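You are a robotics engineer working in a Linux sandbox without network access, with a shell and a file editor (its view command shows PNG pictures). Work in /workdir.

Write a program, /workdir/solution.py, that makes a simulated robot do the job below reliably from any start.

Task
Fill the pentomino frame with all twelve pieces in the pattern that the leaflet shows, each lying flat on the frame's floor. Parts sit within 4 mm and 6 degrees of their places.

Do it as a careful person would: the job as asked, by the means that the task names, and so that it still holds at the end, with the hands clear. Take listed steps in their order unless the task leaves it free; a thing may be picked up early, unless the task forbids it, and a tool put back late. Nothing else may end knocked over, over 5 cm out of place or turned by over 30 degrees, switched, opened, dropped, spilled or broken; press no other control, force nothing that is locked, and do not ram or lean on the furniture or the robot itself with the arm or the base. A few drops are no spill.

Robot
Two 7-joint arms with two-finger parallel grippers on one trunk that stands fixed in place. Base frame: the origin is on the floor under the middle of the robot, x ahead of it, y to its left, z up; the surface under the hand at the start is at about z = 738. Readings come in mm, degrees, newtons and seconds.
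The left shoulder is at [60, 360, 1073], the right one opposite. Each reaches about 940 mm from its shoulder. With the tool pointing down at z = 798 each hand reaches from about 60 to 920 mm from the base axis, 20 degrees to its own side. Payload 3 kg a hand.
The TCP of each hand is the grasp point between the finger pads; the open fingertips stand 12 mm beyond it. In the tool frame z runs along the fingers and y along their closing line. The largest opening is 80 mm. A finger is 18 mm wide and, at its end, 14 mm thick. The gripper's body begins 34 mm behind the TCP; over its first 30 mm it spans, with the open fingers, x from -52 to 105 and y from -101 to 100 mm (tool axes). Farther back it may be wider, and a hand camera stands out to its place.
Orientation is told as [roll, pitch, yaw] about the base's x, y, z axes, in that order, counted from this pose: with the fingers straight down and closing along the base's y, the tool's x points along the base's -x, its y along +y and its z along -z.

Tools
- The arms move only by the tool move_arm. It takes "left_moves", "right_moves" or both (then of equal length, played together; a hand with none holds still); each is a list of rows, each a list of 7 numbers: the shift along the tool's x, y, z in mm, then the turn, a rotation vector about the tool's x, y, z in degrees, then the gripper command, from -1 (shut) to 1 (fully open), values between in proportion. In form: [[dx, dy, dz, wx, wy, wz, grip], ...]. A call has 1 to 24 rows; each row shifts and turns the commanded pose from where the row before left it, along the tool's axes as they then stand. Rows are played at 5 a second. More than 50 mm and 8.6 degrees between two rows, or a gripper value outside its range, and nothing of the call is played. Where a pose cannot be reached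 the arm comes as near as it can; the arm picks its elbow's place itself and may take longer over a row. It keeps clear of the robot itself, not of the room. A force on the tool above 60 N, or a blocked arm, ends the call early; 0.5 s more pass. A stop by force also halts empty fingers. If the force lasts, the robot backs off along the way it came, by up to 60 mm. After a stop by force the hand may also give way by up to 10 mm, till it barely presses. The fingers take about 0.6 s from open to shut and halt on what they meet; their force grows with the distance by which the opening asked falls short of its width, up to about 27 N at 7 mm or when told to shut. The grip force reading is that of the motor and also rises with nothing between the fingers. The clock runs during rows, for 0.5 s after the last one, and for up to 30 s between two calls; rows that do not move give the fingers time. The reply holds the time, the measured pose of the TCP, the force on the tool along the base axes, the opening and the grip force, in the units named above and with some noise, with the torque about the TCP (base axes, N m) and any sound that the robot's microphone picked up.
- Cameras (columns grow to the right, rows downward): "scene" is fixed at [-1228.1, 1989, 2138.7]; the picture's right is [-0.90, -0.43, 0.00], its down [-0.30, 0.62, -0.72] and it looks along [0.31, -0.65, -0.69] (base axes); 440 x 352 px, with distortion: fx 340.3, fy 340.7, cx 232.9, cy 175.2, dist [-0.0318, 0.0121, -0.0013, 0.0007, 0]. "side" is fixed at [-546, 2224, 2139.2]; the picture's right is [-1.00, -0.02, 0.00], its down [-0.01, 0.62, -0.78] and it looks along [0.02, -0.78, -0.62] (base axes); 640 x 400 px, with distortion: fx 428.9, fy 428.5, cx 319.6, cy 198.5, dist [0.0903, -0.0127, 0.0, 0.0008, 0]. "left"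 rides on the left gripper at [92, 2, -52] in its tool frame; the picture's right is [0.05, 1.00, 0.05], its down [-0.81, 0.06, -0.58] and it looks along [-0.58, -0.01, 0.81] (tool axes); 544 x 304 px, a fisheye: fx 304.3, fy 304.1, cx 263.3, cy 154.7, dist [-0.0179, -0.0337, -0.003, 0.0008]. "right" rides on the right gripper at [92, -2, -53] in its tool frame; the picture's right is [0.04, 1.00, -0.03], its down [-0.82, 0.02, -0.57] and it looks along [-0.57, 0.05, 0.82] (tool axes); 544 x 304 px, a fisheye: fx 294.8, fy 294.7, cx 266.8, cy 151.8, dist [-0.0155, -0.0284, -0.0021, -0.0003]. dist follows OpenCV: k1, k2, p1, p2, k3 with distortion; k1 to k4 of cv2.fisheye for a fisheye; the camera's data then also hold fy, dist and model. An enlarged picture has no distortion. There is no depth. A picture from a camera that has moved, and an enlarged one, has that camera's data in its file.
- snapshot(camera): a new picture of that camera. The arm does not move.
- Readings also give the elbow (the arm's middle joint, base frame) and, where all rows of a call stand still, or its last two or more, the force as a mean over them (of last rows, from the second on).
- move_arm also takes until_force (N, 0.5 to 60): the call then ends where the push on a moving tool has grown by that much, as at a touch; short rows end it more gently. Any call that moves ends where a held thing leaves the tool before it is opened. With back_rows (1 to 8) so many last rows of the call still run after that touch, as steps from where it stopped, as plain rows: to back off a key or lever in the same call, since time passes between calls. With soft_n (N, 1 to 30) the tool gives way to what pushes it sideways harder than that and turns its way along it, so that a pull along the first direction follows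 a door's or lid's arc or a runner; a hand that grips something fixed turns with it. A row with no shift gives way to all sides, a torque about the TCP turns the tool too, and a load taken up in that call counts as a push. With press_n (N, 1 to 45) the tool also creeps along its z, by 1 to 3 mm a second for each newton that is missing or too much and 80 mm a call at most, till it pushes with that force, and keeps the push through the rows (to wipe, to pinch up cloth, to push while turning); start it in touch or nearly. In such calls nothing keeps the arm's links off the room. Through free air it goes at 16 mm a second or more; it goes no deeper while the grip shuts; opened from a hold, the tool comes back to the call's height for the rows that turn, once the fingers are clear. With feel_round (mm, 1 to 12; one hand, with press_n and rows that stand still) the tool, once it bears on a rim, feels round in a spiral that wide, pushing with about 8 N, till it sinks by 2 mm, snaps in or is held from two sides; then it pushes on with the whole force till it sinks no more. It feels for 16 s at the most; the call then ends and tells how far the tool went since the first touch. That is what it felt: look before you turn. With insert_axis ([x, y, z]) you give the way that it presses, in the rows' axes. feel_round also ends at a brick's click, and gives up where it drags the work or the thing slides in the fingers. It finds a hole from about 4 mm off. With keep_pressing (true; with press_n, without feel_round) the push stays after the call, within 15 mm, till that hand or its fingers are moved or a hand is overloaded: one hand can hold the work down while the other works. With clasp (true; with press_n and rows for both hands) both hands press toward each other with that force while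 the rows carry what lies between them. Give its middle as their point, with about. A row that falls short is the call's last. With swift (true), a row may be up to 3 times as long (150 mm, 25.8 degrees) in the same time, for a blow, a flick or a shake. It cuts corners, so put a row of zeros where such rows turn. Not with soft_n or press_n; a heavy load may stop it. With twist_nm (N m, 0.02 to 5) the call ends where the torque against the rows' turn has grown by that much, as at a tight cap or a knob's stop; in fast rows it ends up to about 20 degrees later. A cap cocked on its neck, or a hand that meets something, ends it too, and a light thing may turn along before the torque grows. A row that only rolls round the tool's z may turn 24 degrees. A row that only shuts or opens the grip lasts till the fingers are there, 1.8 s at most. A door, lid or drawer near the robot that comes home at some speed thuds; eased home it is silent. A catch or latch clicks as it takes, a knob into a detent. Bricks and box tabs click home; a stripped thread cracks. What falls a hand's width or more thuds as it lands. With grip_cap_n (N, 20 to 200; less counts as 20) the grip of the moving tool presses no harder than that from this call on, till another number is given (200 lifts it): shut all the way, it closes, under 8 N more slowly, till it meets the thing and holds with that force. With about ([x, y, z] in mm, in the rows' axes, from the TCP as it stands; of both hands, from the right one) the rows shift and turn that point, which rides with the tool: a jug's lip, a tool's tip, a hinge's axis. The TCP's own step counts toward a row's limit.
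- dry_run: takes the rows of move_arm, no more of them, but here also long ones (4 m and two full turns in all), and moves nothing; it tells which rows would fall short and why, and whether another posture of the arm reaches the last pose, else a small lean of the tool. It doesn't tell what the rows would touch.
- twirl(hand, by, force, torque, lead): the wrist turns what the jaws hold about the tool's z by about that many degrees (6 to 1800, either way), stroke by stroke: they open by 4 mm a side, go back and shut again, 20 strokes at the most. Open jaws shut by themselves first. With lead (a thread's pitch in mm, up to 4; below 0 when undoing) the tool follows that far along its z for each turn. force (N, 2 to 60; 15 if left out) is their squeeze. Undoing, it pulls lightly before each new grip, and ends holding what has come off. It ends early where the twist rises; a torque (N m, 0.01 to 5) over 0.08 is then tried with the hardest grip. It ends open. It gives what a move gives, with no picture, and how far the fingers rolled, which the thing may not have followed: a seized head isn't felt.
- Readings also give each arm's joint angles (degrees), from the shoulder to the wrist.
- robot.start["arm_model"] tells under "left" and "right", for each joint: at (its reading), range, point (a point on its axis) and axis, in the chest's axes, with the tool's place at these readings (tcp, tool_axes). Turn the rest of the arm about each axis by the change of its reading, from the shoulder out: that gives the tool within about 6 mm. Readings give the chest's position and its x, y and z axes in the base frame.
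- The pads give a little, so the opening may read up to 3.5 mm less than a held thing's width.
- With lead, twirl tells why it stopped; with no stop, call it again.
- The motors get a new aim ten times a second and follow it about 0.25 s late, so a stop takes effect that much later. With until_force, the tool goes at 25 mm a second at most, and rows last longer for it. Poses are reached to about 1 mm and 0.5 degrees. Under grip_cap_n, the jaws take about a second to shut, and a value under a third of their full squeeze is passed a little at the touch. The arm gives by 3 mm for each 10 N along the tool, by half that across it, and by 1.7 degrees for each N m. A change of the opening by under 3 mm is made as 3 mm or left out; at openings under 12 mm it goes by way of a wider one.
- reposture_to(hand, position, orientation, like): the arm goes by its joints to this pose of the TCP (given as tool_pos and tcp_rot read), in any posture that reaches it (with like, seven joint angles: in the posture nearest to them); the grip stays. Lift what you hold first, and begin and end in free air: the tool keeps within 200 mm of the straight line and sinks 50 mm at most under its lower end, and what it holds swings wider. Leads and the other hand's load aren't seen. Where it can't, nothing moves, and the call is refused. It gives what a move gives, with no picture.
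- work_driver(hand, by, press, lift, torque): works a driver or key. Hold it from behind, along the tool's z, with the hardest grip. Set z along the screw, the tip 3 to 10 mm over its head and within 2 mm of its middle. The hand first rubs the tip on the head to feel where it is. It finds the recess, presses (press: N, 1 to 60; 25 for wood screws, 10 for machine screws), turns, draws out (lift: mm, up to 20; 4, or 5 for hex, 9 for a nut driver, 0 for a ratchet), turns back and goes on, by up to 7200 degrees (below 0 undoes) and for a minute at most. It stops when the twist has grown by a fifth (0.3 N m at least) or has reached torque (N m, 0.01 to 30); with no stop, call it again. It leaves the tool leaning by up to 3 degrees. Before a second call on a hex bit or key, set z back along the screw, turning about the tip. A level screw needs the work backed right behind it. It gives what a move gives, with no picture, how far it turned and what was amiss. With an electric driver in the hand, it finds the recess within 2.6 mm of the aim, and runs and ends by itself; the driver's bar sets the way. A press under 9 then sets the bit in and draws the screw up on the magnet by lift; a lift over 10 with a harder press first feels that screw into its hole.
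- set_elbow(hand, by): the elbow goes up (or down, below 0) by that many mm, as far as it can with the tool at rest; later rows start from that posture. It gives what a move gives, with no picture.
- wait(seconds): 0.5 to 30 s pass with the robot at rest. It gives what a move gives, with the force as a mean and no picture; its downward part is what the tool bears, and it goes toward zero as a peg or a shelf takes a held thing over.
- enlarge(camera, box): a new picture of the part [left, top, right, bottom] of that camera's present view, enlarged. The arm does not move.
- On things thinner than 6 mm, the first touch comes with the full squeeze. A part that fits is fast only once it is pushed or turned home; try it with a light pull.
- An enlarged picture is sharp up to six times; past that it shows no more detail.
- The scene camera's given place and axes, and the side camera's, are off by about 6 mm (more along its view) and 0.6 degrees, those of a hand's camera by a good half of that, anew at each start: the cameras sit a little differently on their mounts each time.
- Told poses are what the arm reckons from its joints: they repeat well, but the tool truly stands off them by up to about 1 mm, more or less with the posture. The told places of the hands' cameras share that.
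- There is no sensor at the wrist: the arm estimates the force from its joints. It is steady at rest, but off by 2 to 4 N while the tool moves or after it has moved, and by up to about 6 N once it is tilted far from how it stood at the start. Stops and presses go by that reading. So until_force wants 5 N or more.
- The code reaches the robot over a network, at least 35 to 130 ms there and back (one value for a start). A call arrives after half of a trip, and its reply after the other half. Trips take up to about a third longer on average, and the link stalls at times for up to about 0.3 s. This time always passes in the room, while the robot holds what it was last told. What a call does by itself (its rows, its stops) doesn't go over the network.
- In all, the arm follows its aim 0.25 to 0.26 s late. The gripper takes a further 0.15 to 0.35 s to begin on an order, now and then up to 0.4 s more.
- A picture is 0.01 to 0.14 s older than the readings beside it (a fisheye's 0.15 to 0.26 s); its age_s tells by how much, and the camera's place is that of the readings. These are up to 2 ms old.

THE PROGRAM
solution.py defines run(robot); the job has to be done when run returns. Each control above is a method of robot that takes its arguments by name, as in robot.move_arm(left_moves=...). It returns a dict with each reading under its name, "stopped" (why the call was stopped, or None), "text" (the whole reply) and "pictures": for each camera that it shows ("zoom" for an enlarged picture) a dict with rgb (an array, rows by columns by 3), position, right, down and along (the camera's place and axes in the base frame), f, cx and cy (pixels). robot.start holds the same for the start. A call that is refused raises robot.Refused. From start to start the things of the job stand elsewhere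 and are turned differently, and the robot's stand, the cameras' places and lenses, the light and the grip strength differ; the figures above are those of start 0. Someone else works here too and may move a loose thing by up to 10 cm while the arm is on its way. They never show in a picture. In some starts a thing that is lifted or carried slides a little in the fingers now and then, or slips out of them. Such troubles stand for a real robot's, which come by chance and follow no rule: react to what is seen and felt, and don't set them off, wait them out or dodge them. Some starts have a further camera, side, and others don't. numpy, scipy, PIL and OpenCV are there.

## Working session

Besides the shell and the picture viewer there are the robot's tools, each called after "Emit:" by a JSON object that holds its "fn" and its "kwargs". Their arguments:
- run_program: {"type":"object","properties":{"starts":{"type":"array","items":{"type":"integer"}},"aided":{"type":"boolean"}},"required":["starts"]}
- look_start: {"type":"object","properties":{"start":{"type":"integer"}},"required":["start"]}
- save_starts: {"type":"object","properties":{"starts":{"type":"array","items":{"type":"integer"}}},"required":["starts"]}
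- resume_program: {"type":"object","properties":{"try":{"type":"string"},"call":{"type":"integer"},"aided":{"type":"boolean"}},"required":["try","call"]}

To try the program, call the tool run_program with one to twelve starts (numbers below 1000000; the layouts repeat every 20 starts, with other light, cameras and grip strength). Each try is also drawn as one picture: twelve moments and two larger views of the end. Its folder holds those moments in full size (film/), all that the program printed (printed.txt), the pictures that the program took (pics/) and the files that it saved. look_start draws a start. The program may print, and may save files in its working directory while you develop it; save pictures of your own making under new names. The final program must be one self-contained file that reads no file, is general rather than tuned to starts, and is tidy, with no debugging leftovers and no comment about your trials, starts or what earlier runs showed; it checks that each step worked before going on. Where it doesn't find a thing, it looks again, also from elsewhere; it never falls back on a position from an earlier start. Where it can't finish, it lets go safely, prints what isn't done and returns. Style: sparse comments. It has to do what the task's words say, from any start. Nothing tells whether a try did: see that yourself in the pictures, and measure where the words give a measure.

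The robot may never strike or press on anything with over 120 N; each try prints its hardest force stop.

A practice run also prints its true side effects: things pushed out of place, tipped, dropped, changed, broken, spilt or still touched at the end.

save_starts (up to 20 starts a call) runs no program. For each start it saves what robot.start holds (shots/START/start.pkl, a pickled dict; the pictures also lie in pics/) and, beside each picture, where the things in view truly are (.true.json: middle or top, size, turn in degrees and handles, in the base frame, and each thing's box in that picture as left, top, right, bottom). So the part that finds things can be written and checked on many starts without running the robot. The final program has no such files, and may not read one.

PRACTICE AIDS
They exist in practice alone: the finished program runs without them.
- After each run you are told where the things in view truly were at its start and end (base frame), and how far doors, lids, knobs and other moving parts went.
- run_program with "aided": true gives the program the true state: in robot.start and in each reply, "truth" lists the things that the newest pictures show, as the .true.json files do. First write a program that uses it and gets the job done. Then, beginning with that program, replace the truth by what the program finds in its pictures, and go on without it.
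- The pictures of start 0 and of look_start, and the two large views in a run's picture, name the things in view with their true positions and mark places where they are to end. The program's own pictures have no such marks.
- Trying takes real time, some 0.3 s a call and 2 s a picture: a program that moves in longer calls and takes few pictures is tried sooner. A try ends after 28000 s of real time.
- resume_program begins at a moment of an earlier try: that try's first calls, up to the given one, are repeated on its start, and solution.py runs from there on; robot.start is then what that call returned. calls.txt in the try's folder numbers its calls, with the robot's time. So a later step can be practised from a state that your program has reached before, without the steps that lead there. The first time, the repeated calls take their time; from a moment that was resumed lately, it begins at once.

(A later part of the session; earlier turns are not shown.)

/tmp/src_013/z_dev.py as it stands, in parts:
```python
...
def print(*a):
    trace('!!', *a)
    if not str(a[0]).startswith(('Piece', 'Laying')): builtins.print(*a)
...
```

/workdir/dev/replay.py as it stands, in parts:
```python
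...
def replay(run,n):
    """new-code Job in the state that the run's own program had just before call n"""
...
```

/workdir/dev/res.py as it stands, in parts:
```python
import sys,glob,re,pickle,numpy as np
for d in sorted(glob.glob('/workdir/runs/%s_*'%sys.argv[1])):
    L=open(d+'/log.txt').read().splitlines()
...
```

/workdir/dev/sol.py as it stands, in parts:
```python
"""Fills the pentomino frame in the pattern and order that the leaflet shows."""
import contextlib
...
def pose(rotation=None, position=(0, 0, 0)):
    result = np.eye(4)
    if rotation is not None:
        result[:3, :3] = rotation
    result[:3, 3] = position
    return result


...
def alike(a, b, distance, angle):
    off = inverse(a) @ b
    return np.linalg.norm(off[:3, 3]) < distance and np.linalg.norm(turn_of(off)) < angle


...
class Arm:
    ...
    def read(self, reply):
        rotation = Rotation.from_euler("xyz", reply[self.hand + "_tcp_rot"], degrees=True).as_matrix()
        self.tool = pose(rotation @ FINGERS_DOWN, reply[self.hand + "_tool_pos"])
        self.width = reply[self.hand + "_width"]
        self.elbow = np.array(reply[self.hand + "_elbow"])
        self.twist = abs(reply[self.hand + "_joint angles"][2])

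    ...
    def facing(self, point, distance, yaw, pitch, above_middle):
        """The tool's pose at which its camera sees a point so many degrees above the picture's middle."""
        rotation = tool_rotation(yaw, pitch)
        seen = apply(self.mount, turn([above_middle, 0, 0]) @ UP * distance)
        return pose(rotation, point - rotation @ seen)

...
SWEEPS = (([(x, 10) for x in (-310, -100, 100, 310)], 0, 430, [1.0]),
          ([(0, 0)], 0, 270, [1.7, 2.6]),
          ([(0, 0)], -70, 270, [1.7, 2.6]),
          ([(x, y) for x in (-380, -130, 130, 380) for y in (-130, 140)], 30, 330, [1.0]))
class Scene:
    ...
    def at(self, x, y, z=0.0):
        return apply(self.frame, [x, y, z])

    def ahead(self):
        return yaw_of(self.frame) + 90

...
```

```bash
cd /workdir && grep -h SPOIL runs/014_*/log.txt | sed 's/|.*//' ; grep -E "!!|lay |push|close L|pick L|SPOIL|end:" runs/014_start4005/log.txt | awk '$1<420 || $1>1700' | sed 's/; the commanded.*//' | cut -c1-135 | head -70
```

```text
150 SPOIL U board (519 234 834) yaw -176 tilt 96 
329 SPOIL Z over frame (546 -7 841) yaw -1 tilt 96 
94 SPOIL N over frame (623 -91 816) yaw -140 tilt 84 
159 SPOIL U over frame (578 -184 867) yaw 66 tilt 96 
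441 SPOIL W over frame (648 -146 813) yaw 174 tilt 20 
98 SPOIL N board (617 73 805) yaw 138 tilt 96 
219 SPOIL F over frame (629 -164 786) yaw -136 tilt 4 
286 SPOIL T over frame (601 -174 846) yaw -113 tilt 84 
516 SPOIL W board (649 186 814) yaw -157 tilt 96 
66 SPOIL L over frame (626 -18 846) yaw -121 tilt 84 
796 SPOIL T over frame (684 -4 819) yaw -164 tilt 96 
1139 SPOIL Z over frame (682 2 797) yaw 48 tilt 20 
1337 SPOIL Y board (586 -283 830) yaw 4 tilt 96 
187 SPOIL X board (614 -357 825) yaw 7 tilt 84 
273 SPOIL T over frame (676 -42 815) yaw 47 tilt 18 
480 SPOIL P over frame (676 -97 863) yaw 152 tilt 96 
65 SPOIL L board (638 178 842) yaw -155 tilt 84 
404 SPOIL T over frame (692 -61 817) yaw 16 tilt 84 
513 SPOIL P over frame (612 -99 829) yaw 59 tilt 93 
643 SPOIL W over frame (640 -79 813) yaw 80 tilt 96 
51 close L left 0.96 (603 212 761) yaw -40 tilt 0 | true (603 212 760) -40.0 0 blend 0.00
57 pick L left -1.06 w 18.26 lean 32.00
66 SPOIL L over frame (626 -18 846) yaw -121 tilt 84 | true (626 -19 845) -121.0 84
101 !! Piece L: it was not found
131 !! Piece L: it was not found
200 !! Piece N: it did not go in
201 lay (597 184 762) yaw 84 tilt 1 | true (654 54 791) -96.0 0 lean 0.00
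275 !! Piece N: it did not go in
276 lay (597 180 762) yaw -6 tilt 0 | true (654 54 791) -96.0 0 lean 0.00
346 !! Piece N: it did not go in
347 lay (593 183 762) yaw -156 tilt 0 | true (655 54 791) -96.0 0 lean 0.00
418 !! Piece N: it did not go in
419 lay (593 183 762) yaw -156 tilt 0 | true (654 53 791) -96.0 0 lean 0.00
1715 close L right 0.50 (641 14 819) yaw -109 tilt 29 | true (654 259 789) -7.0 90 blend 0.08
1715 !! Piece N: it is not where it was seen
1750 close L right 0.49 (641 13 820) yaw -109 tilt 29 | true (654 259 789) -7.0 90 blend 0.07
1750 !! Piece N: it is not where it was seen
1785 close L right 0.51 (641 15 821) yaw -109 tilt 33 | true (654 259 789) -7.0 90 blend 0.05
1785 !! Piece N: it is not where it was seen
1848 push left [649.92 105.26 787.47] [-0.50 -5.12 0.00] lean 0.00
1857 close L right 0.64 (651 -41 789) yaw 82 tilt 63 | true (654 259 789) -7.0 90 blend 0.02
1865 pick L left -18.26 w 18.26 lean 42.17
1865 !! Piece T: the fingers did not close on it
1906 push right [691.91 -73.26 787.47] [-5.22 0.52 -0.00] lean 0.00
1918 push left [683.48 21.54 787.47] [-5.92 0.53 -0.00] lean 0.00
1928 close L right 0.70 (679 -3 757) yaw -155 tilt 26 | true (654 259 789) -7.0 90 blend 0.00
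1928 !! Piece T: it cannot be gripped where it lies
1964 close L left 0.63 (670 51 776) yaw -86 tilt 68 | true (654 259 789) -7.0 90 blend 0.03
1968 !! Piece T: it is not under the fingers
2015 lay (559 -167 762) yaw 174 tilt 0 | true (718 -46 793) -156.0 151 lean 20.00
2051 !! Not done: pieces L are not in their places.
2051 end: real 4080.99 cpu 1183.14 sim 4240.70
```

```bash
cd /workdir && grep -E "!!|close L|found L|pick L|SPOIL" runs/014_start4005/log.txt | awk '$1>66 && $1<1700' | sed 's/; the commanded.*//; s/blend//' | cut -c1-110 | awk '{k=$0; sub(/^[0-9]+ /,"",k); if (k!=last) print; last=k}' | head -75; grep -E "enlarge" runs/014_start4005/calls.txt | awk '$1>66 && $1<102 {printf "%s ",$1}'; cat dev/pic.py
```

```text
81 found L 0.62 None | true (643 19 772) 70.0 180
101 !! Piece L: it was not found
111 found L 0.62 None | true (643 19 772) 70.0 180
131 !! Piece L: it was not found
141 found L 0.62 None | true (643 19 772) 70.0 180
200 !! Piece N: it did not go in
217 found L 0.62 None | true (644 18 772) 70.0 180
275 !! Piece N: it did not go in
290 found L 0.62 None | true (646 16 772) 71.0 180
346 !! Piece N: it did not go in
363 found L 0.62 None | true (648 18 772) 70.0 180
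418 !! Piece N: it did not go in
435 found L 0.62 None | true (649 19 772) 70.0 180
490 !! Piece N: it did not go in
507 found L 0.62 None | true (650 20 772) 70.0 180
509 found L 0.75 (689 -64 758) yaw 69 tilt 59 | true (650 20 772) 70.0 180
561 !! Piece N: it did not go in
578 found L 0.62 None | true (652 21 772) 71.0 180
633 !! Piece N: it did not go in
650 found L 0.62 (646 -85 785) yaw 172 tilt 18 | true (654 21 772) 71.0 180
670 found L 0.82 (656 21 772) yaw 71 tilt 179 | true (654 21 772) 71.0 180
673 close L left 0.90 (655 21 773) yaw 71 tilt 179 | true (654 21 772) 71.0 180  0.01
679 pick L left -0.59 w 37.09 lean 31.98
796 SPOIL T over frame (684 -4 819) yaw -164 tilt 96 | true (684 -5 818) -164.0 96
815 found L 0.62 None | true (654 259 789) -8.0 90
817 found L 0.71 (649 49 789) yaw -110 tilt 37 | true (654 259 789) -8.0 90
835 found L 0.87 (638 24 794) yaw -93 tilt 6 | true (654 259 789) -8.0 90
837 close L right 0.38 (669 36 796) yaw -90 tilt 31 | true (654 259 789) -8.0 90  0.06
837 !! Piece T: it is not where it was seen
851 found L 0.62 None | true (654 259 789) -8.0 90
871 found L 0.86 (649 34 782) yaw -95 tilt 2 | true (654 259 789) -8.0 90
873 close L right 0.60 (665 65 773) yaw 129 tilt 58 | true (654 259 789) -8.0 90  0.06
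873 !! Piece T: it is not where it was seen
887 found L 0.62 None | true (654 259 789) -8.0 90
907 found L 0.66 (638 24 795) yaw -92 tilt 7 | true (654 259 789) -8.0 90
909 close L right 0.52 (671 23 786) yaw -104 tilt 50 | true (654 259 789) -8.0 90  0.02
909 !! Piece T: it is not where it was seen
923 found L 0.62 None | true (654 259 789) -8.0 90
925 found L 0.63 (648 50 792) yaw -110 tilt 36 | true (654 259 789) -8.0 90
943 found L 0.84 (650 34 781) yaw -95 tilt 3 | true (654 259 789) -8.0 90
945 close L right 0.54 (681 16 793) yaw -100 tilt 32 | true (654 259 789) -8.0 90  0.04
945 !! Piece T: it is not where it was seen
959 found L 0.62 None | true (654 259 789) -8.0 90
961 found L 0.70 (664 -105 746) yaw 171 tilt 13 | true (654 259 789) -8.0 90
982 !! Piece T: it cannot be gripped where it lies
997 found L 0.62 None | true (654 259 789) -8.0 90
999 found L 0.63 (648 50 792) yaw -110 tilt 35 | true (654 259 789) -8.0 90
1017 found L 0.68 (637 23 795) yaw -92 tilt 7 | true (654 259 789) -8.0 90
1019 close L right 0.45 (664 28 780) yaw -108 tilt 47 | true (654 259 789) -8.0 90  0.04
1019 !! Piece T: it is not where it was seen
1033 found L 0.62 None | true (654 259 789) -8.0 90
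1053 found L 0.67 (638 25 793) yaw -93 tilt 5 | true (654 259 789) -8.0 90
1055 close L right 0.59 (670 24 787) yaw -99 tilt 22 | true (654 259 789) -8.0 90  0.02
1055 !! Piece T: it is not where it was seen
1069 found L 0.62 None | true (654 259 789) -8.0 90
1071 found L 0.63 (573 101 772) yaw 171 tilt 87 | true (654 259 789) -8.0 90
1089 found L 0.67 (666 44 763) yaw -93 tilt 6 | true (654 259 789) -8.0 90
1092 close L left 0.74 (696 65 749) yaw 98 tilt 112 | true (654 259 789) -8.0 90  0.00
1092 !! Piece T: it cannot be gripped where it lies
1107 found L 0.62 None | true (654 259 789) -8.0 90
1139 SPOIL Z over frame (682 2 797) yaw 48 tilt 20 | true (680 3 797) 48.0 20
1156 found L 0.62 None | true (654 259 789) -7.0 90
1337 SPOIL Y board (586 -283 830) yaw 4 tilt 96 | true (586 -283 829) 2.0 96
1355 found L 0.74 (582 -68 786) yaw 83 tilt 24 | true (654 259 789) -6.0 90
1357 found L 0.82 (576 -44 778) yaw 86 tilt 85 | true (654 259 789) -6.0 90
1360 close L left 0.50 (562 -49 780) yaw 73 tilt 72 | true (654 259 789) -6.0 90  0.04
1360 !! Piece Y: it is not where it was seen
1375 found L 0.62 None | true (654 259 789) -6.0 90
1377 found L 0.66 (576 -45 776) yaw 86 tilt 82 | true (654 259 789) -6.0 90
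1395 found L 0.90 (669 51 759) yaw -105 tilt 25 | true (654 259 789) -6.0 90
1426 close L left 0.56 (691 62 758) yaw -84 tilt 29 | true (654 259 789) -7.0 90  0.02
1426 !! Piece L: it is not where it was seen
1441 found L 0.62 None | true (654 259 789) -7.0 90
1461 found L 0.72 (672 51 756) yaw -107 tilt 33 | true (654 259 789) -7.0 90
1464 close L left 0.54 (667 51 763) yaw -103 tilt 53 | true (654 259 789) -7.0 90  0.01
74 76 79 81 83 86 88 90 92 95 97 99 101 import sys,cv2,numpy as np,glob,os
d=glob.glob('/workdir/runs/'+sys.argv[1])[0]
calls=[int(l.split()[0]) for l in open(d+'/calls.txt') if 'enlarge' in l]
files=sorted(glob.glob(d+'/pics/*_zoom.png'),key=lambda f:int(os.path.basename(f).split('_')[0]))
M=dict(zip(calls,files))
ims=[]
for n in map(int,sys.argv[2:]):
    while n not in M: n-=1
    im=cv2.imread(M[n])[::-1,::-1].copy()
    s=420/max(im.shape[:2]); im=cv2.resize(im,None,fx=s,fy=s,interpolation=cv2.INTER_AREA)
    o=np.zeros((420,420,3),np.uint8); o[:im.shape[0],:im.shape[1]]=im[:420,:420]
    cv2.putText(o,str(n),(5,20),0,.6,(0,255,255),2); ims.append(o)
c=min(3,len(ims))
while len(ims)%c: ims.append(ims[0]*0)
cv2.imwrite('/workdir/dev/o.png',np.vstack([np.hstack(ims[i:i+c]) for i in range(0,len(ims),c)]))
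print(len(calls),len(files))
```

```bash
cd /workdir/dev && grep -E "enlarge" ../runs/014_start4005/calls.txt | awk '$1>800 && $1<840 {printf "%s ",$1}'; python3 pic.py 014_start4005 79 83 86 808 823 825
```

```text
804 805 808 810 813 815 817 820 822 824 826 829 831 833 835 837 755 755
```

View /workdir/dev/o.png

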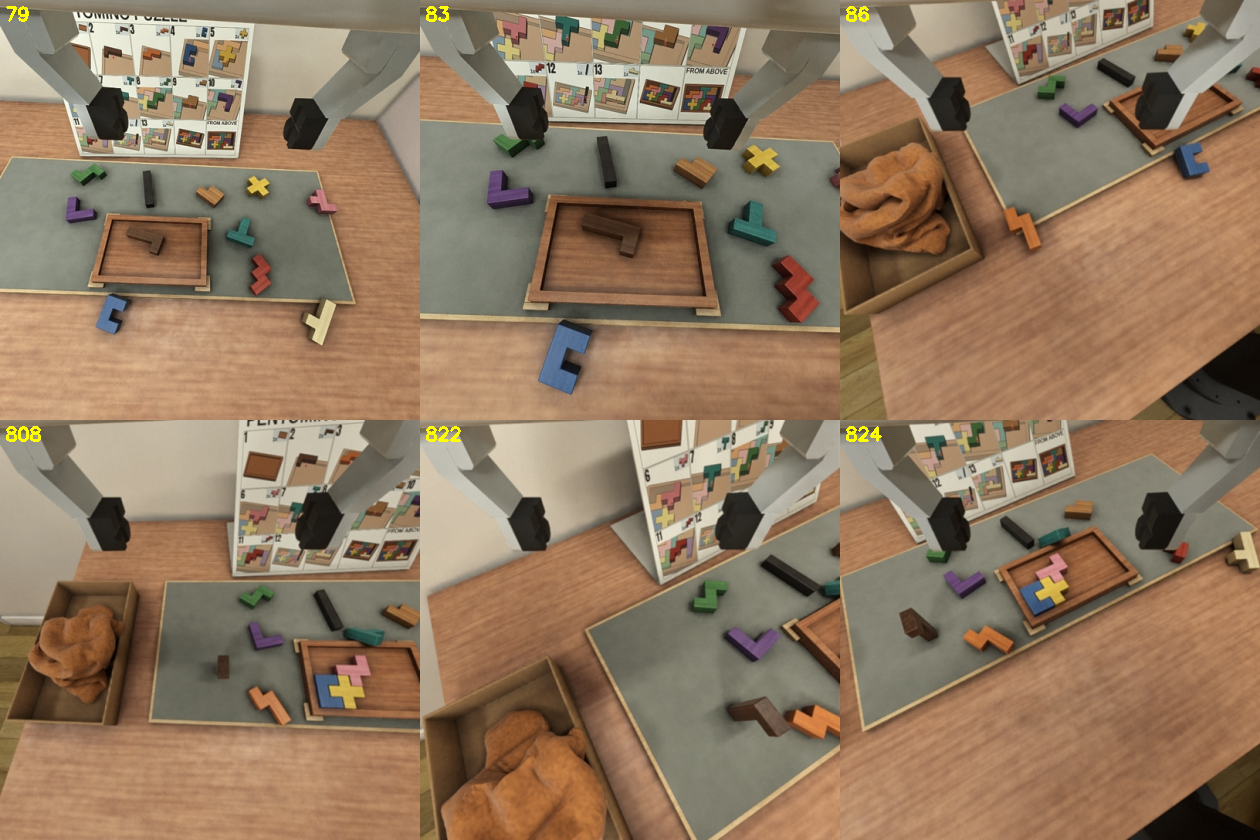

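```bash
cd /workdir/dev && cat > mkspoil.py <<'EOF'
from replay import *
import os
for d in sorted(glob.glob('/workdir/runs/%s_*'%sys.argv[1])):
    L=open(d+'/log.txt').read().splitlines(); n=[int(l.split()[0]) for l in L if ' order ' in l][0]
    job,view,C=replay(d.split('/')[-1],n+1); out=[]; seen=set()
    ends=sorted({int(l.split()[0]) for l in L if l.split()[1:2]==['found']})
    spots=[(s,x,y,dist,lv) for s,(sp,yaw,dist,lv) in enumerate(SWEEPS) for x,y in sp]
    surveys=[]; last=9; T={}
    for k,(nm,a,r) in enumerate(C,1):
        T={**T,**{t['name']:t for t in r.get('truth',[])}}
        if nm!='enlarge' or k<=n or a['box'][3]-a['box'][1]<300 or a['box'][2]-a['box'][0]<400: continue
        v=view(k); arm=job.arms[a['camera']=='right']
        for j,(s,x,y,dist,lv) in enumerate(spots):
            if any(alike(arm.facing(job.at(x,y,job.size),dist,job.ahead()-arm.side*SWEEPS[s][1],p,10),v.tool,12,5) for p in (10,0,-10,-20)):
                if j<=last: surveys.append(dict(k=k,sweeps=[[],[],[],[]]))
                last=j; v.rgb=v.rgb.astype(np.uint8); surveys[-1]['T']=T
                surveys[-1]['sweeps'][s]+=[(v.__dict__,pose(None,job.at(x,y,l*job.size)),dist*np.array([.64,.68])) for l in lv]
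    for S in surveys:
        odd=tuple((n,tuple(np.round(np.array(t['centre'])/25))) for n,t in S['T'].items() if n.endswith(' pentomino') and (t.get('tilt',0)>28 or t['centre'][2]>job.frame[2,3]+26))
        if odd and odd not in seen:
            seen.add(odd); out.append(dict(S,frame=job.frame,size=job.size,leaflet=job.leaflet,start=job.arms[0].robot.start,pieces=[(p.name,p.cells,p.tone) for p in job.pieces]))
    pickle.dump(out,open(d+'/spoil.pkl','wb')); print(d[-4:],[(S['k'],sum(map(bool,S['sweeps']))) for S in out],flush=True)
    del C,view,job,surveys,out
EOF
export OMP_NUM_THREADS=1; ls -la ../runs/014_*/rec.pkl | awk '{print $5/1e6}' | xargs; python3 mkspoil.py 014; cd ..; for r in 4011 4012; do echo == $r; grep -E "!!|lay |push|SPOIL" runs/014_start$r/log.txt | sed 's/; the commanded.*//; s/| true.*lean/lean/' | cut -c1-100; done
```

```text
151.23 157.32 160.282 680.409 276.034 228.635
4000 [(159, 1), (343, 1)]
4001 [(169, 1), (451, 1)]
4004 [(300, 1), (437, 1)]
4005 [(74, 3), (808, 3), (1149, 3), (1348, 2)]
4011 [(197, 1), (283, 2), (367, 1), (494, 4)]
4012 [(72, 4), (415, 2), (523, 1), (657, 3)]
== 4011
82 !! Piece N: it is not under the fingers
134 lay (618 221 769) yaw 176 tilt 0 lean 32.00
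187 SPOIL X board (614 -357 825) yaw 7 tilt 84 | true (614 -357 824) -171.0 84
273 SPOIL T over frame (676 -42 815) yaw 47 tilt 18 | true (677 -42 815) 47.0 18
294 !! Piece T: it is not where it was seen
336 push left [707.72 31.88 793.04] [-0.00 -14.00 0.00] lean 28.00
349 lay (689 104 769) yaw 176 tilt 0 lean 0.00
361 !! Piece L: stopped in row 5 (right hand): the force on the tool changed by as much as was asked
433 lay (688 96 769) yaw 115 tilt 0 lean 20.00
480 SPOIL P over frame (676 -97 863) yaw 152 tilt 96 | true (677 -97 862) 152.0 96
525 !! Piece P: it is not where it was seen
571 lay (611 106 770) yaw -64 tilt 5 lean 52.00
584 !! Piece F: it cannot be gripped where it lies
601 !! Piece F: it is not where it was seen
639 push left [629.23 22.00 794.82] [-0.41 -5.15 0.00] lean 0.00
647 push left [687.99 17.56 794.82] [-0.41 -5.18 0.00] lean 0.00
667 !! Piece T: it cannot be gripped where it lies
849 !! Piece Y: spoil: not seen
864 !! Piece Y: it is not where it was seen
887 lay (693 93 797) yaw 147 tilt 90 lean 54.00
906 lay (659 155 797) yaw 146 tilt 90 lean 54.00
926 lay (635 104 771) yaw -34 tilt 4 lean 54.00
928 !! Piece Y: stopped in row 5 (right hand): the held thing left the tool
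977 !! All twelve pieces are in place.
== 4012
65 SPOIL L board (638 178 842) yaw -155 tilt 84 | true (639 178 840) -161.0 84
103 !! Piece L: it is not where it was seen
136 !! Piece L: it was not found
168 !! Piece L: it was not found
258 push right [718.99 -59.41 780.66] [-7.82 0.42 -0.00] lean 0.00
278 lay (623 194 754) yaw 176 tilt 0 lean 32.00
284 lay (774 66 754) yaw 26 tilt 0 lean 32.05
344 !! Piece F: stopped in row 3 (right hand): the held thing left the tool
404 SPOIL T over frame (692 -61 817) yaw 16 tilt 84 | true (692 -62 815) 15.0 84
436 lay (589 -274 754) yaw 56 tilt 180 lean 48.00
513 SPOIL P over frame (612 -99 829) yaw 59 tilt 93 | true (611 -98 827) 59.0 100
542 lay (596 -276 774) yaw -165 tilt 90 lean 44.00
564 lay (617 -283 755) yaw 146 tilt 0 lean 44.00
643 SPOIL W over frame (640 -79 813) yaw 80 tilt 96 | true (640 -79 812) 83.0 96
681 lay (621 -278 756) yaw 56 tilt 4 lean 54.00
691 push right [733.63 -100.11 780.66] [-5.12 0.32 -0.00] lean 0.00
701 push left [617.54 10.49 780.66] [-0.31 -5.10 0.00] lean 0.00
710 push right [733.62 -99.92 780.66] [-5.10 0.33 0.00] lean 0.00
719 push left [677.64 7.04 780.66] [-0.35 -5.17 0.00] lean 0.00
728 push right [716.45 -58.61 780.66] [-5.25 0.31 0.00] lean 0.00
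738 push right [729.13 -178.17 780.66] [-5.17 0.27 -0.00] lean 0.00
785 lay (636 75 755) yaw -93 tilt 0 lean 20.00
893 !! All twelve pieces are in place.
```

```bash
cd /workdir && f() { awk -v a=$2 -v b=$3 '$1>=a && $1<=b' runs/014_start$1/log.txt | grep -E "$4" | sed 's/; the commanded.*//; s/blend//' | cut -c1-125; echo; }; f 4011 283 380 '!!|close|found [TL]|seat|pick|push'; f 4011 494 668 '!!|close|found P|seat|pick|lay'; f 4011 845 930 '!!|close|found Y|pick|lay'; f 4012 650 760 'seat|push|close|!!'; cd dev; python3 pic.py 014_start4011 294 525 584 849 864 360
```

```text
290 found T 0.99 (679 -41 799) yaw 46 tilt 1 | true (678 -41 799) 46.0 0
294 close N right 0.55 (652 -71 780) yaw 174 tilt 179 | true (675 -34 780) -94.0 0  0.00
294 !! Piece T: it is not where it was seen
297   seat L 0.54 [-0.82 0.55 -0.12]
307 found L 0.69 (611 24 801) yaw -16 tilt 33 | true (694 -34 780) -94.0 0
307 found T 0.98 (679 -41 800) yaw 47 tilt 1 | true (678 -41 799) 46.0 0
307 found L 0.69 (611 24 801) yaw -16 tilt 33 | true (694 -34 780) -94.0 0
309 found L 0.69 (611 24 801) yaw -16 tilt 33 | true (694 -34 780) -94.0 0
309 found L 0.71 (718 -12 777) yaw 14 tilt 120 | true (694 -34 780) -94.0 0
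311 found L 0.71 (718 -12 777) yaw 14 tilt 120 | true (694 -34 780) -94.0 0
311 found L 0.71 (718 -12 777) yaw 14 tilt 120 | true (694 -34 780) -94.0 0
329 found L 0.71 (718 -12 777) yaw 14 tilt 120 | true (694 -34 780) -94.0 0
329 found L 0.71 (718 -12 777) yaw 14 tilt 120 | true (694 -34 780) -94.0 0
331 close L right 0.86 (702 -25 779) yaw -92 tilt 12 | true (694 -34 780) -94.0 0  0.00
336 push left [707.72 31.88 793.04] [-0.00 -14.00 0.00] lean 28.00
342 close T left 0.97 (677 -41 799) yaw 46 tilt 0 | true (678 -41 799) 46.0 0  0.00
347 pick T left -0.75 w 57.55 lean 0.44
356 close L left 0.82 (693 -35 780) yaw -94 tilt 0 | true (694 -34 780) -94.0 0  0.00
361 !! Piece L: stopped in row 5 (right hand): the force on the tool changed by as much as was asked
374 found L 0.85 (692 -34 794) yaw -98 tilt 35 | true (694 -34 780) -94.0 0
374 found T 0.90 (688 103 769) yaw 176 tilt 0 | true (688 104 768) 176.0 0
376 close L right 0.91 (694 -35 780) yaw -95 tilt 0 | true (694 -34 780) -94.0 0  0.01

501 found P 0.62 None | true (672 -102 809) 153.0 90
501 found P 0.62 None | true (672 -102 809) 153.0 90
503 found P 0.62 None | true (672 -102 809) 153.0 90
503 found P 0.80 (657 -99 834) yaw -172 tilt 95 | true (672 -102 809) 153.0 90
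505 found P 0.80 (657 -99 834) yaw -172 tilt 95 | true (672 -102 809) 153.0 90
505 found P 0.86 (669 -23 781) yaw 119 tilt 103 | true (672 -102 809) 153.0 90
525 close T right 0.20 (698 -75 768) yaw -111 tilt 26 | true (679 -102 780) -94.0 0  0.00
525 !! Piece P: it is not where it was seen
528   seat F 0.61 [-2.17 0.42 -0.57]
528   seat Z 0.85 [-2.15 -0.18 -0.53]
538 found P 0.62 None | true (672 -102 809) 153.0 90
538 found P 0.81 (673 -101 808) yaw 152 tilt 90 | true (672 -102 809) 153.0 90
563 close P left 0.92 (672 -102 809) yaw 153 tilt 90 | true (672 -102 809) 153.0 90  0.01
569 pick P left -0.57 w 38.17 lean 32.06
571 lay (611 106 770) yaw -64 tilt 5 | true (673 -101 834) 153.0 90 lean 52.00
584 close T right 0.67 (629 -2 763) yaw 175 tilt 92 | true (679 -102 780) -94.0 0  0.00
584 !! Piece F: it cannot be gripped where it lies
597 found P 0.96 (611 108 769) yaw -65 tilt 0 | true (612 107 768) -64.0 0
601 close T right 0.58 (626 -4 765) yaw 177 tilt 97 | true (679 -102 780) -94.0 0  0.00
601 !! Piece F: it is not where it was seen
614 found P 0.96 (611 108 769) yaw -65 tilt 0 | true (612 107 768) -64.0 0
645   seat U 0.99 [0.10 -0.25 -0.11]
645   seat X 0.84 [-0.38 -0.02 -0.18]
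645   seat Z 0.90 [-1.13 -0.08 -0.19]
653   seat L 0.87 [-0.18 0.59 -0.10]
653   seat N 0.93 [-0.02 1.21 -0.11]
655 close F left 0.91 (662 -62 780) yaw -95 tilt 0 | true (662 -62 780) -94.0 0  0.00
665   seat F 1.00 [-0.87 0.70 -0.05]
667 close T right 0.70 (694 -100 764) yaw -76 tilt 29 | true (679 -102 780) -94.0 0  0.00
667 !! Piece T: it cannot be gripped where it lies

849 close Y right 0.53 (509 -359 763) yaw 176 tilt 12 | true (509 -359 762) 176.0 12  0.01
849 !! Piece Y: spoil: not seen
862 found Y 0.92 (508 -356 769) yaw 171 tilt 0 | true (509 -359 762) 176.0 12
864 close Y right 0.54 (509 -359 763) yaw 176 tilt 12 | true (509 -359 762) 176.0 12  0.01
864 !! Piece Y: it is not where it was seen
877 found Y 0.90 (508 -357 775) yaw 170 tilt 19 | true (509 -359 762) 176.0 12
879 close Y right 0.69 (514 -352 750) yaw 175 tilt 85 | true (509 -359 762) 176.0 12  0.00
885 pick Y right 0.80 w 18.80 lean 16.46
887 lay (693 93 797) yaw 147 tilt 90 | true (507 -350 790) 173.0 85 lean 54.00
899 close Y right 0.90 (698 89 776) yaw 142 tilt 90 | true (698 88 775) 142.0 90  0.00
904 pick Y right -0.10 w 18.80 lean 5.59
906 lay (659 155 797) yaw 146 tilt 90 | true (698 88 800) 142.0 90 lean 54.00
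917 close Y right 0.67 (657 157 798) yaw 80 tilt 90 | true (657 156 797) 55.0 90  0.00
924 pick Y right -1.00 w 18.80 lean 32.29
926 lay (635 104 771) yaw -34 tilt 4 | true (657 156 822) -36.0 90 lean 54.00
928 !! Piece Y: stopped in row 5 (right hand): the held thing left the tool

654   seat F 0.51 [-0.34 1.65 0.35]
654   seat Z 0.70 [-1.23 1.53 -1.34]
671 close W left 0.99 (640 -85 805) yaw 175 tilt 90 | true (639 -84 805) 0.0 90  0.00
691 push right [733.63 -100.11 780.66] [-5.12 0.32 -0.00] lean 0.00
701 push left [617.54 10.49 780.66] [-0.31 -5.10 0.00] lean 0.00
707   seat U 0.95 [0.09 0.60 0.79]
707   seat X 0.91 [-0.49 0.86 0.78]
707   seat Z 0.95 [-1.16 1.45 -0.55]
710 push right [733.62 -99.92 780.66] [-5.10 0.33 0.00] lean 0.00
716   seat Z 0.91 [-1.33 0.73 0.08]
719 push left [677.64 7.04 780.66] [-0.35 -5.17 0.00] lean 0.00
725   seat N 0.97 [0.13 0.96 -0.02]
725   seat Z 0.93 [-0.76 1.21 0.19]
725   seat P 0.90 [0.74 0.86 -0.38]
728 push right [716.45 -58.61 780.66] [-5.25 0.31 0.00] lean 0.00
734   seat N 0.86 [-0.01 -0.14 0.15]
734   seat Z 0.84 [-1.30 0.71 0.13]
734   seat P 0.96 [0.74 0.79 0.33]
738 push right [729.13 -178.17 780.66] [-5.17 0.27 -0.00] lean 0.00
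747 close W right 0.99 (620 -277 754) yaw 56 tilt 0 | true (619 -277 754) -35.0 180  0.00

304 304
```

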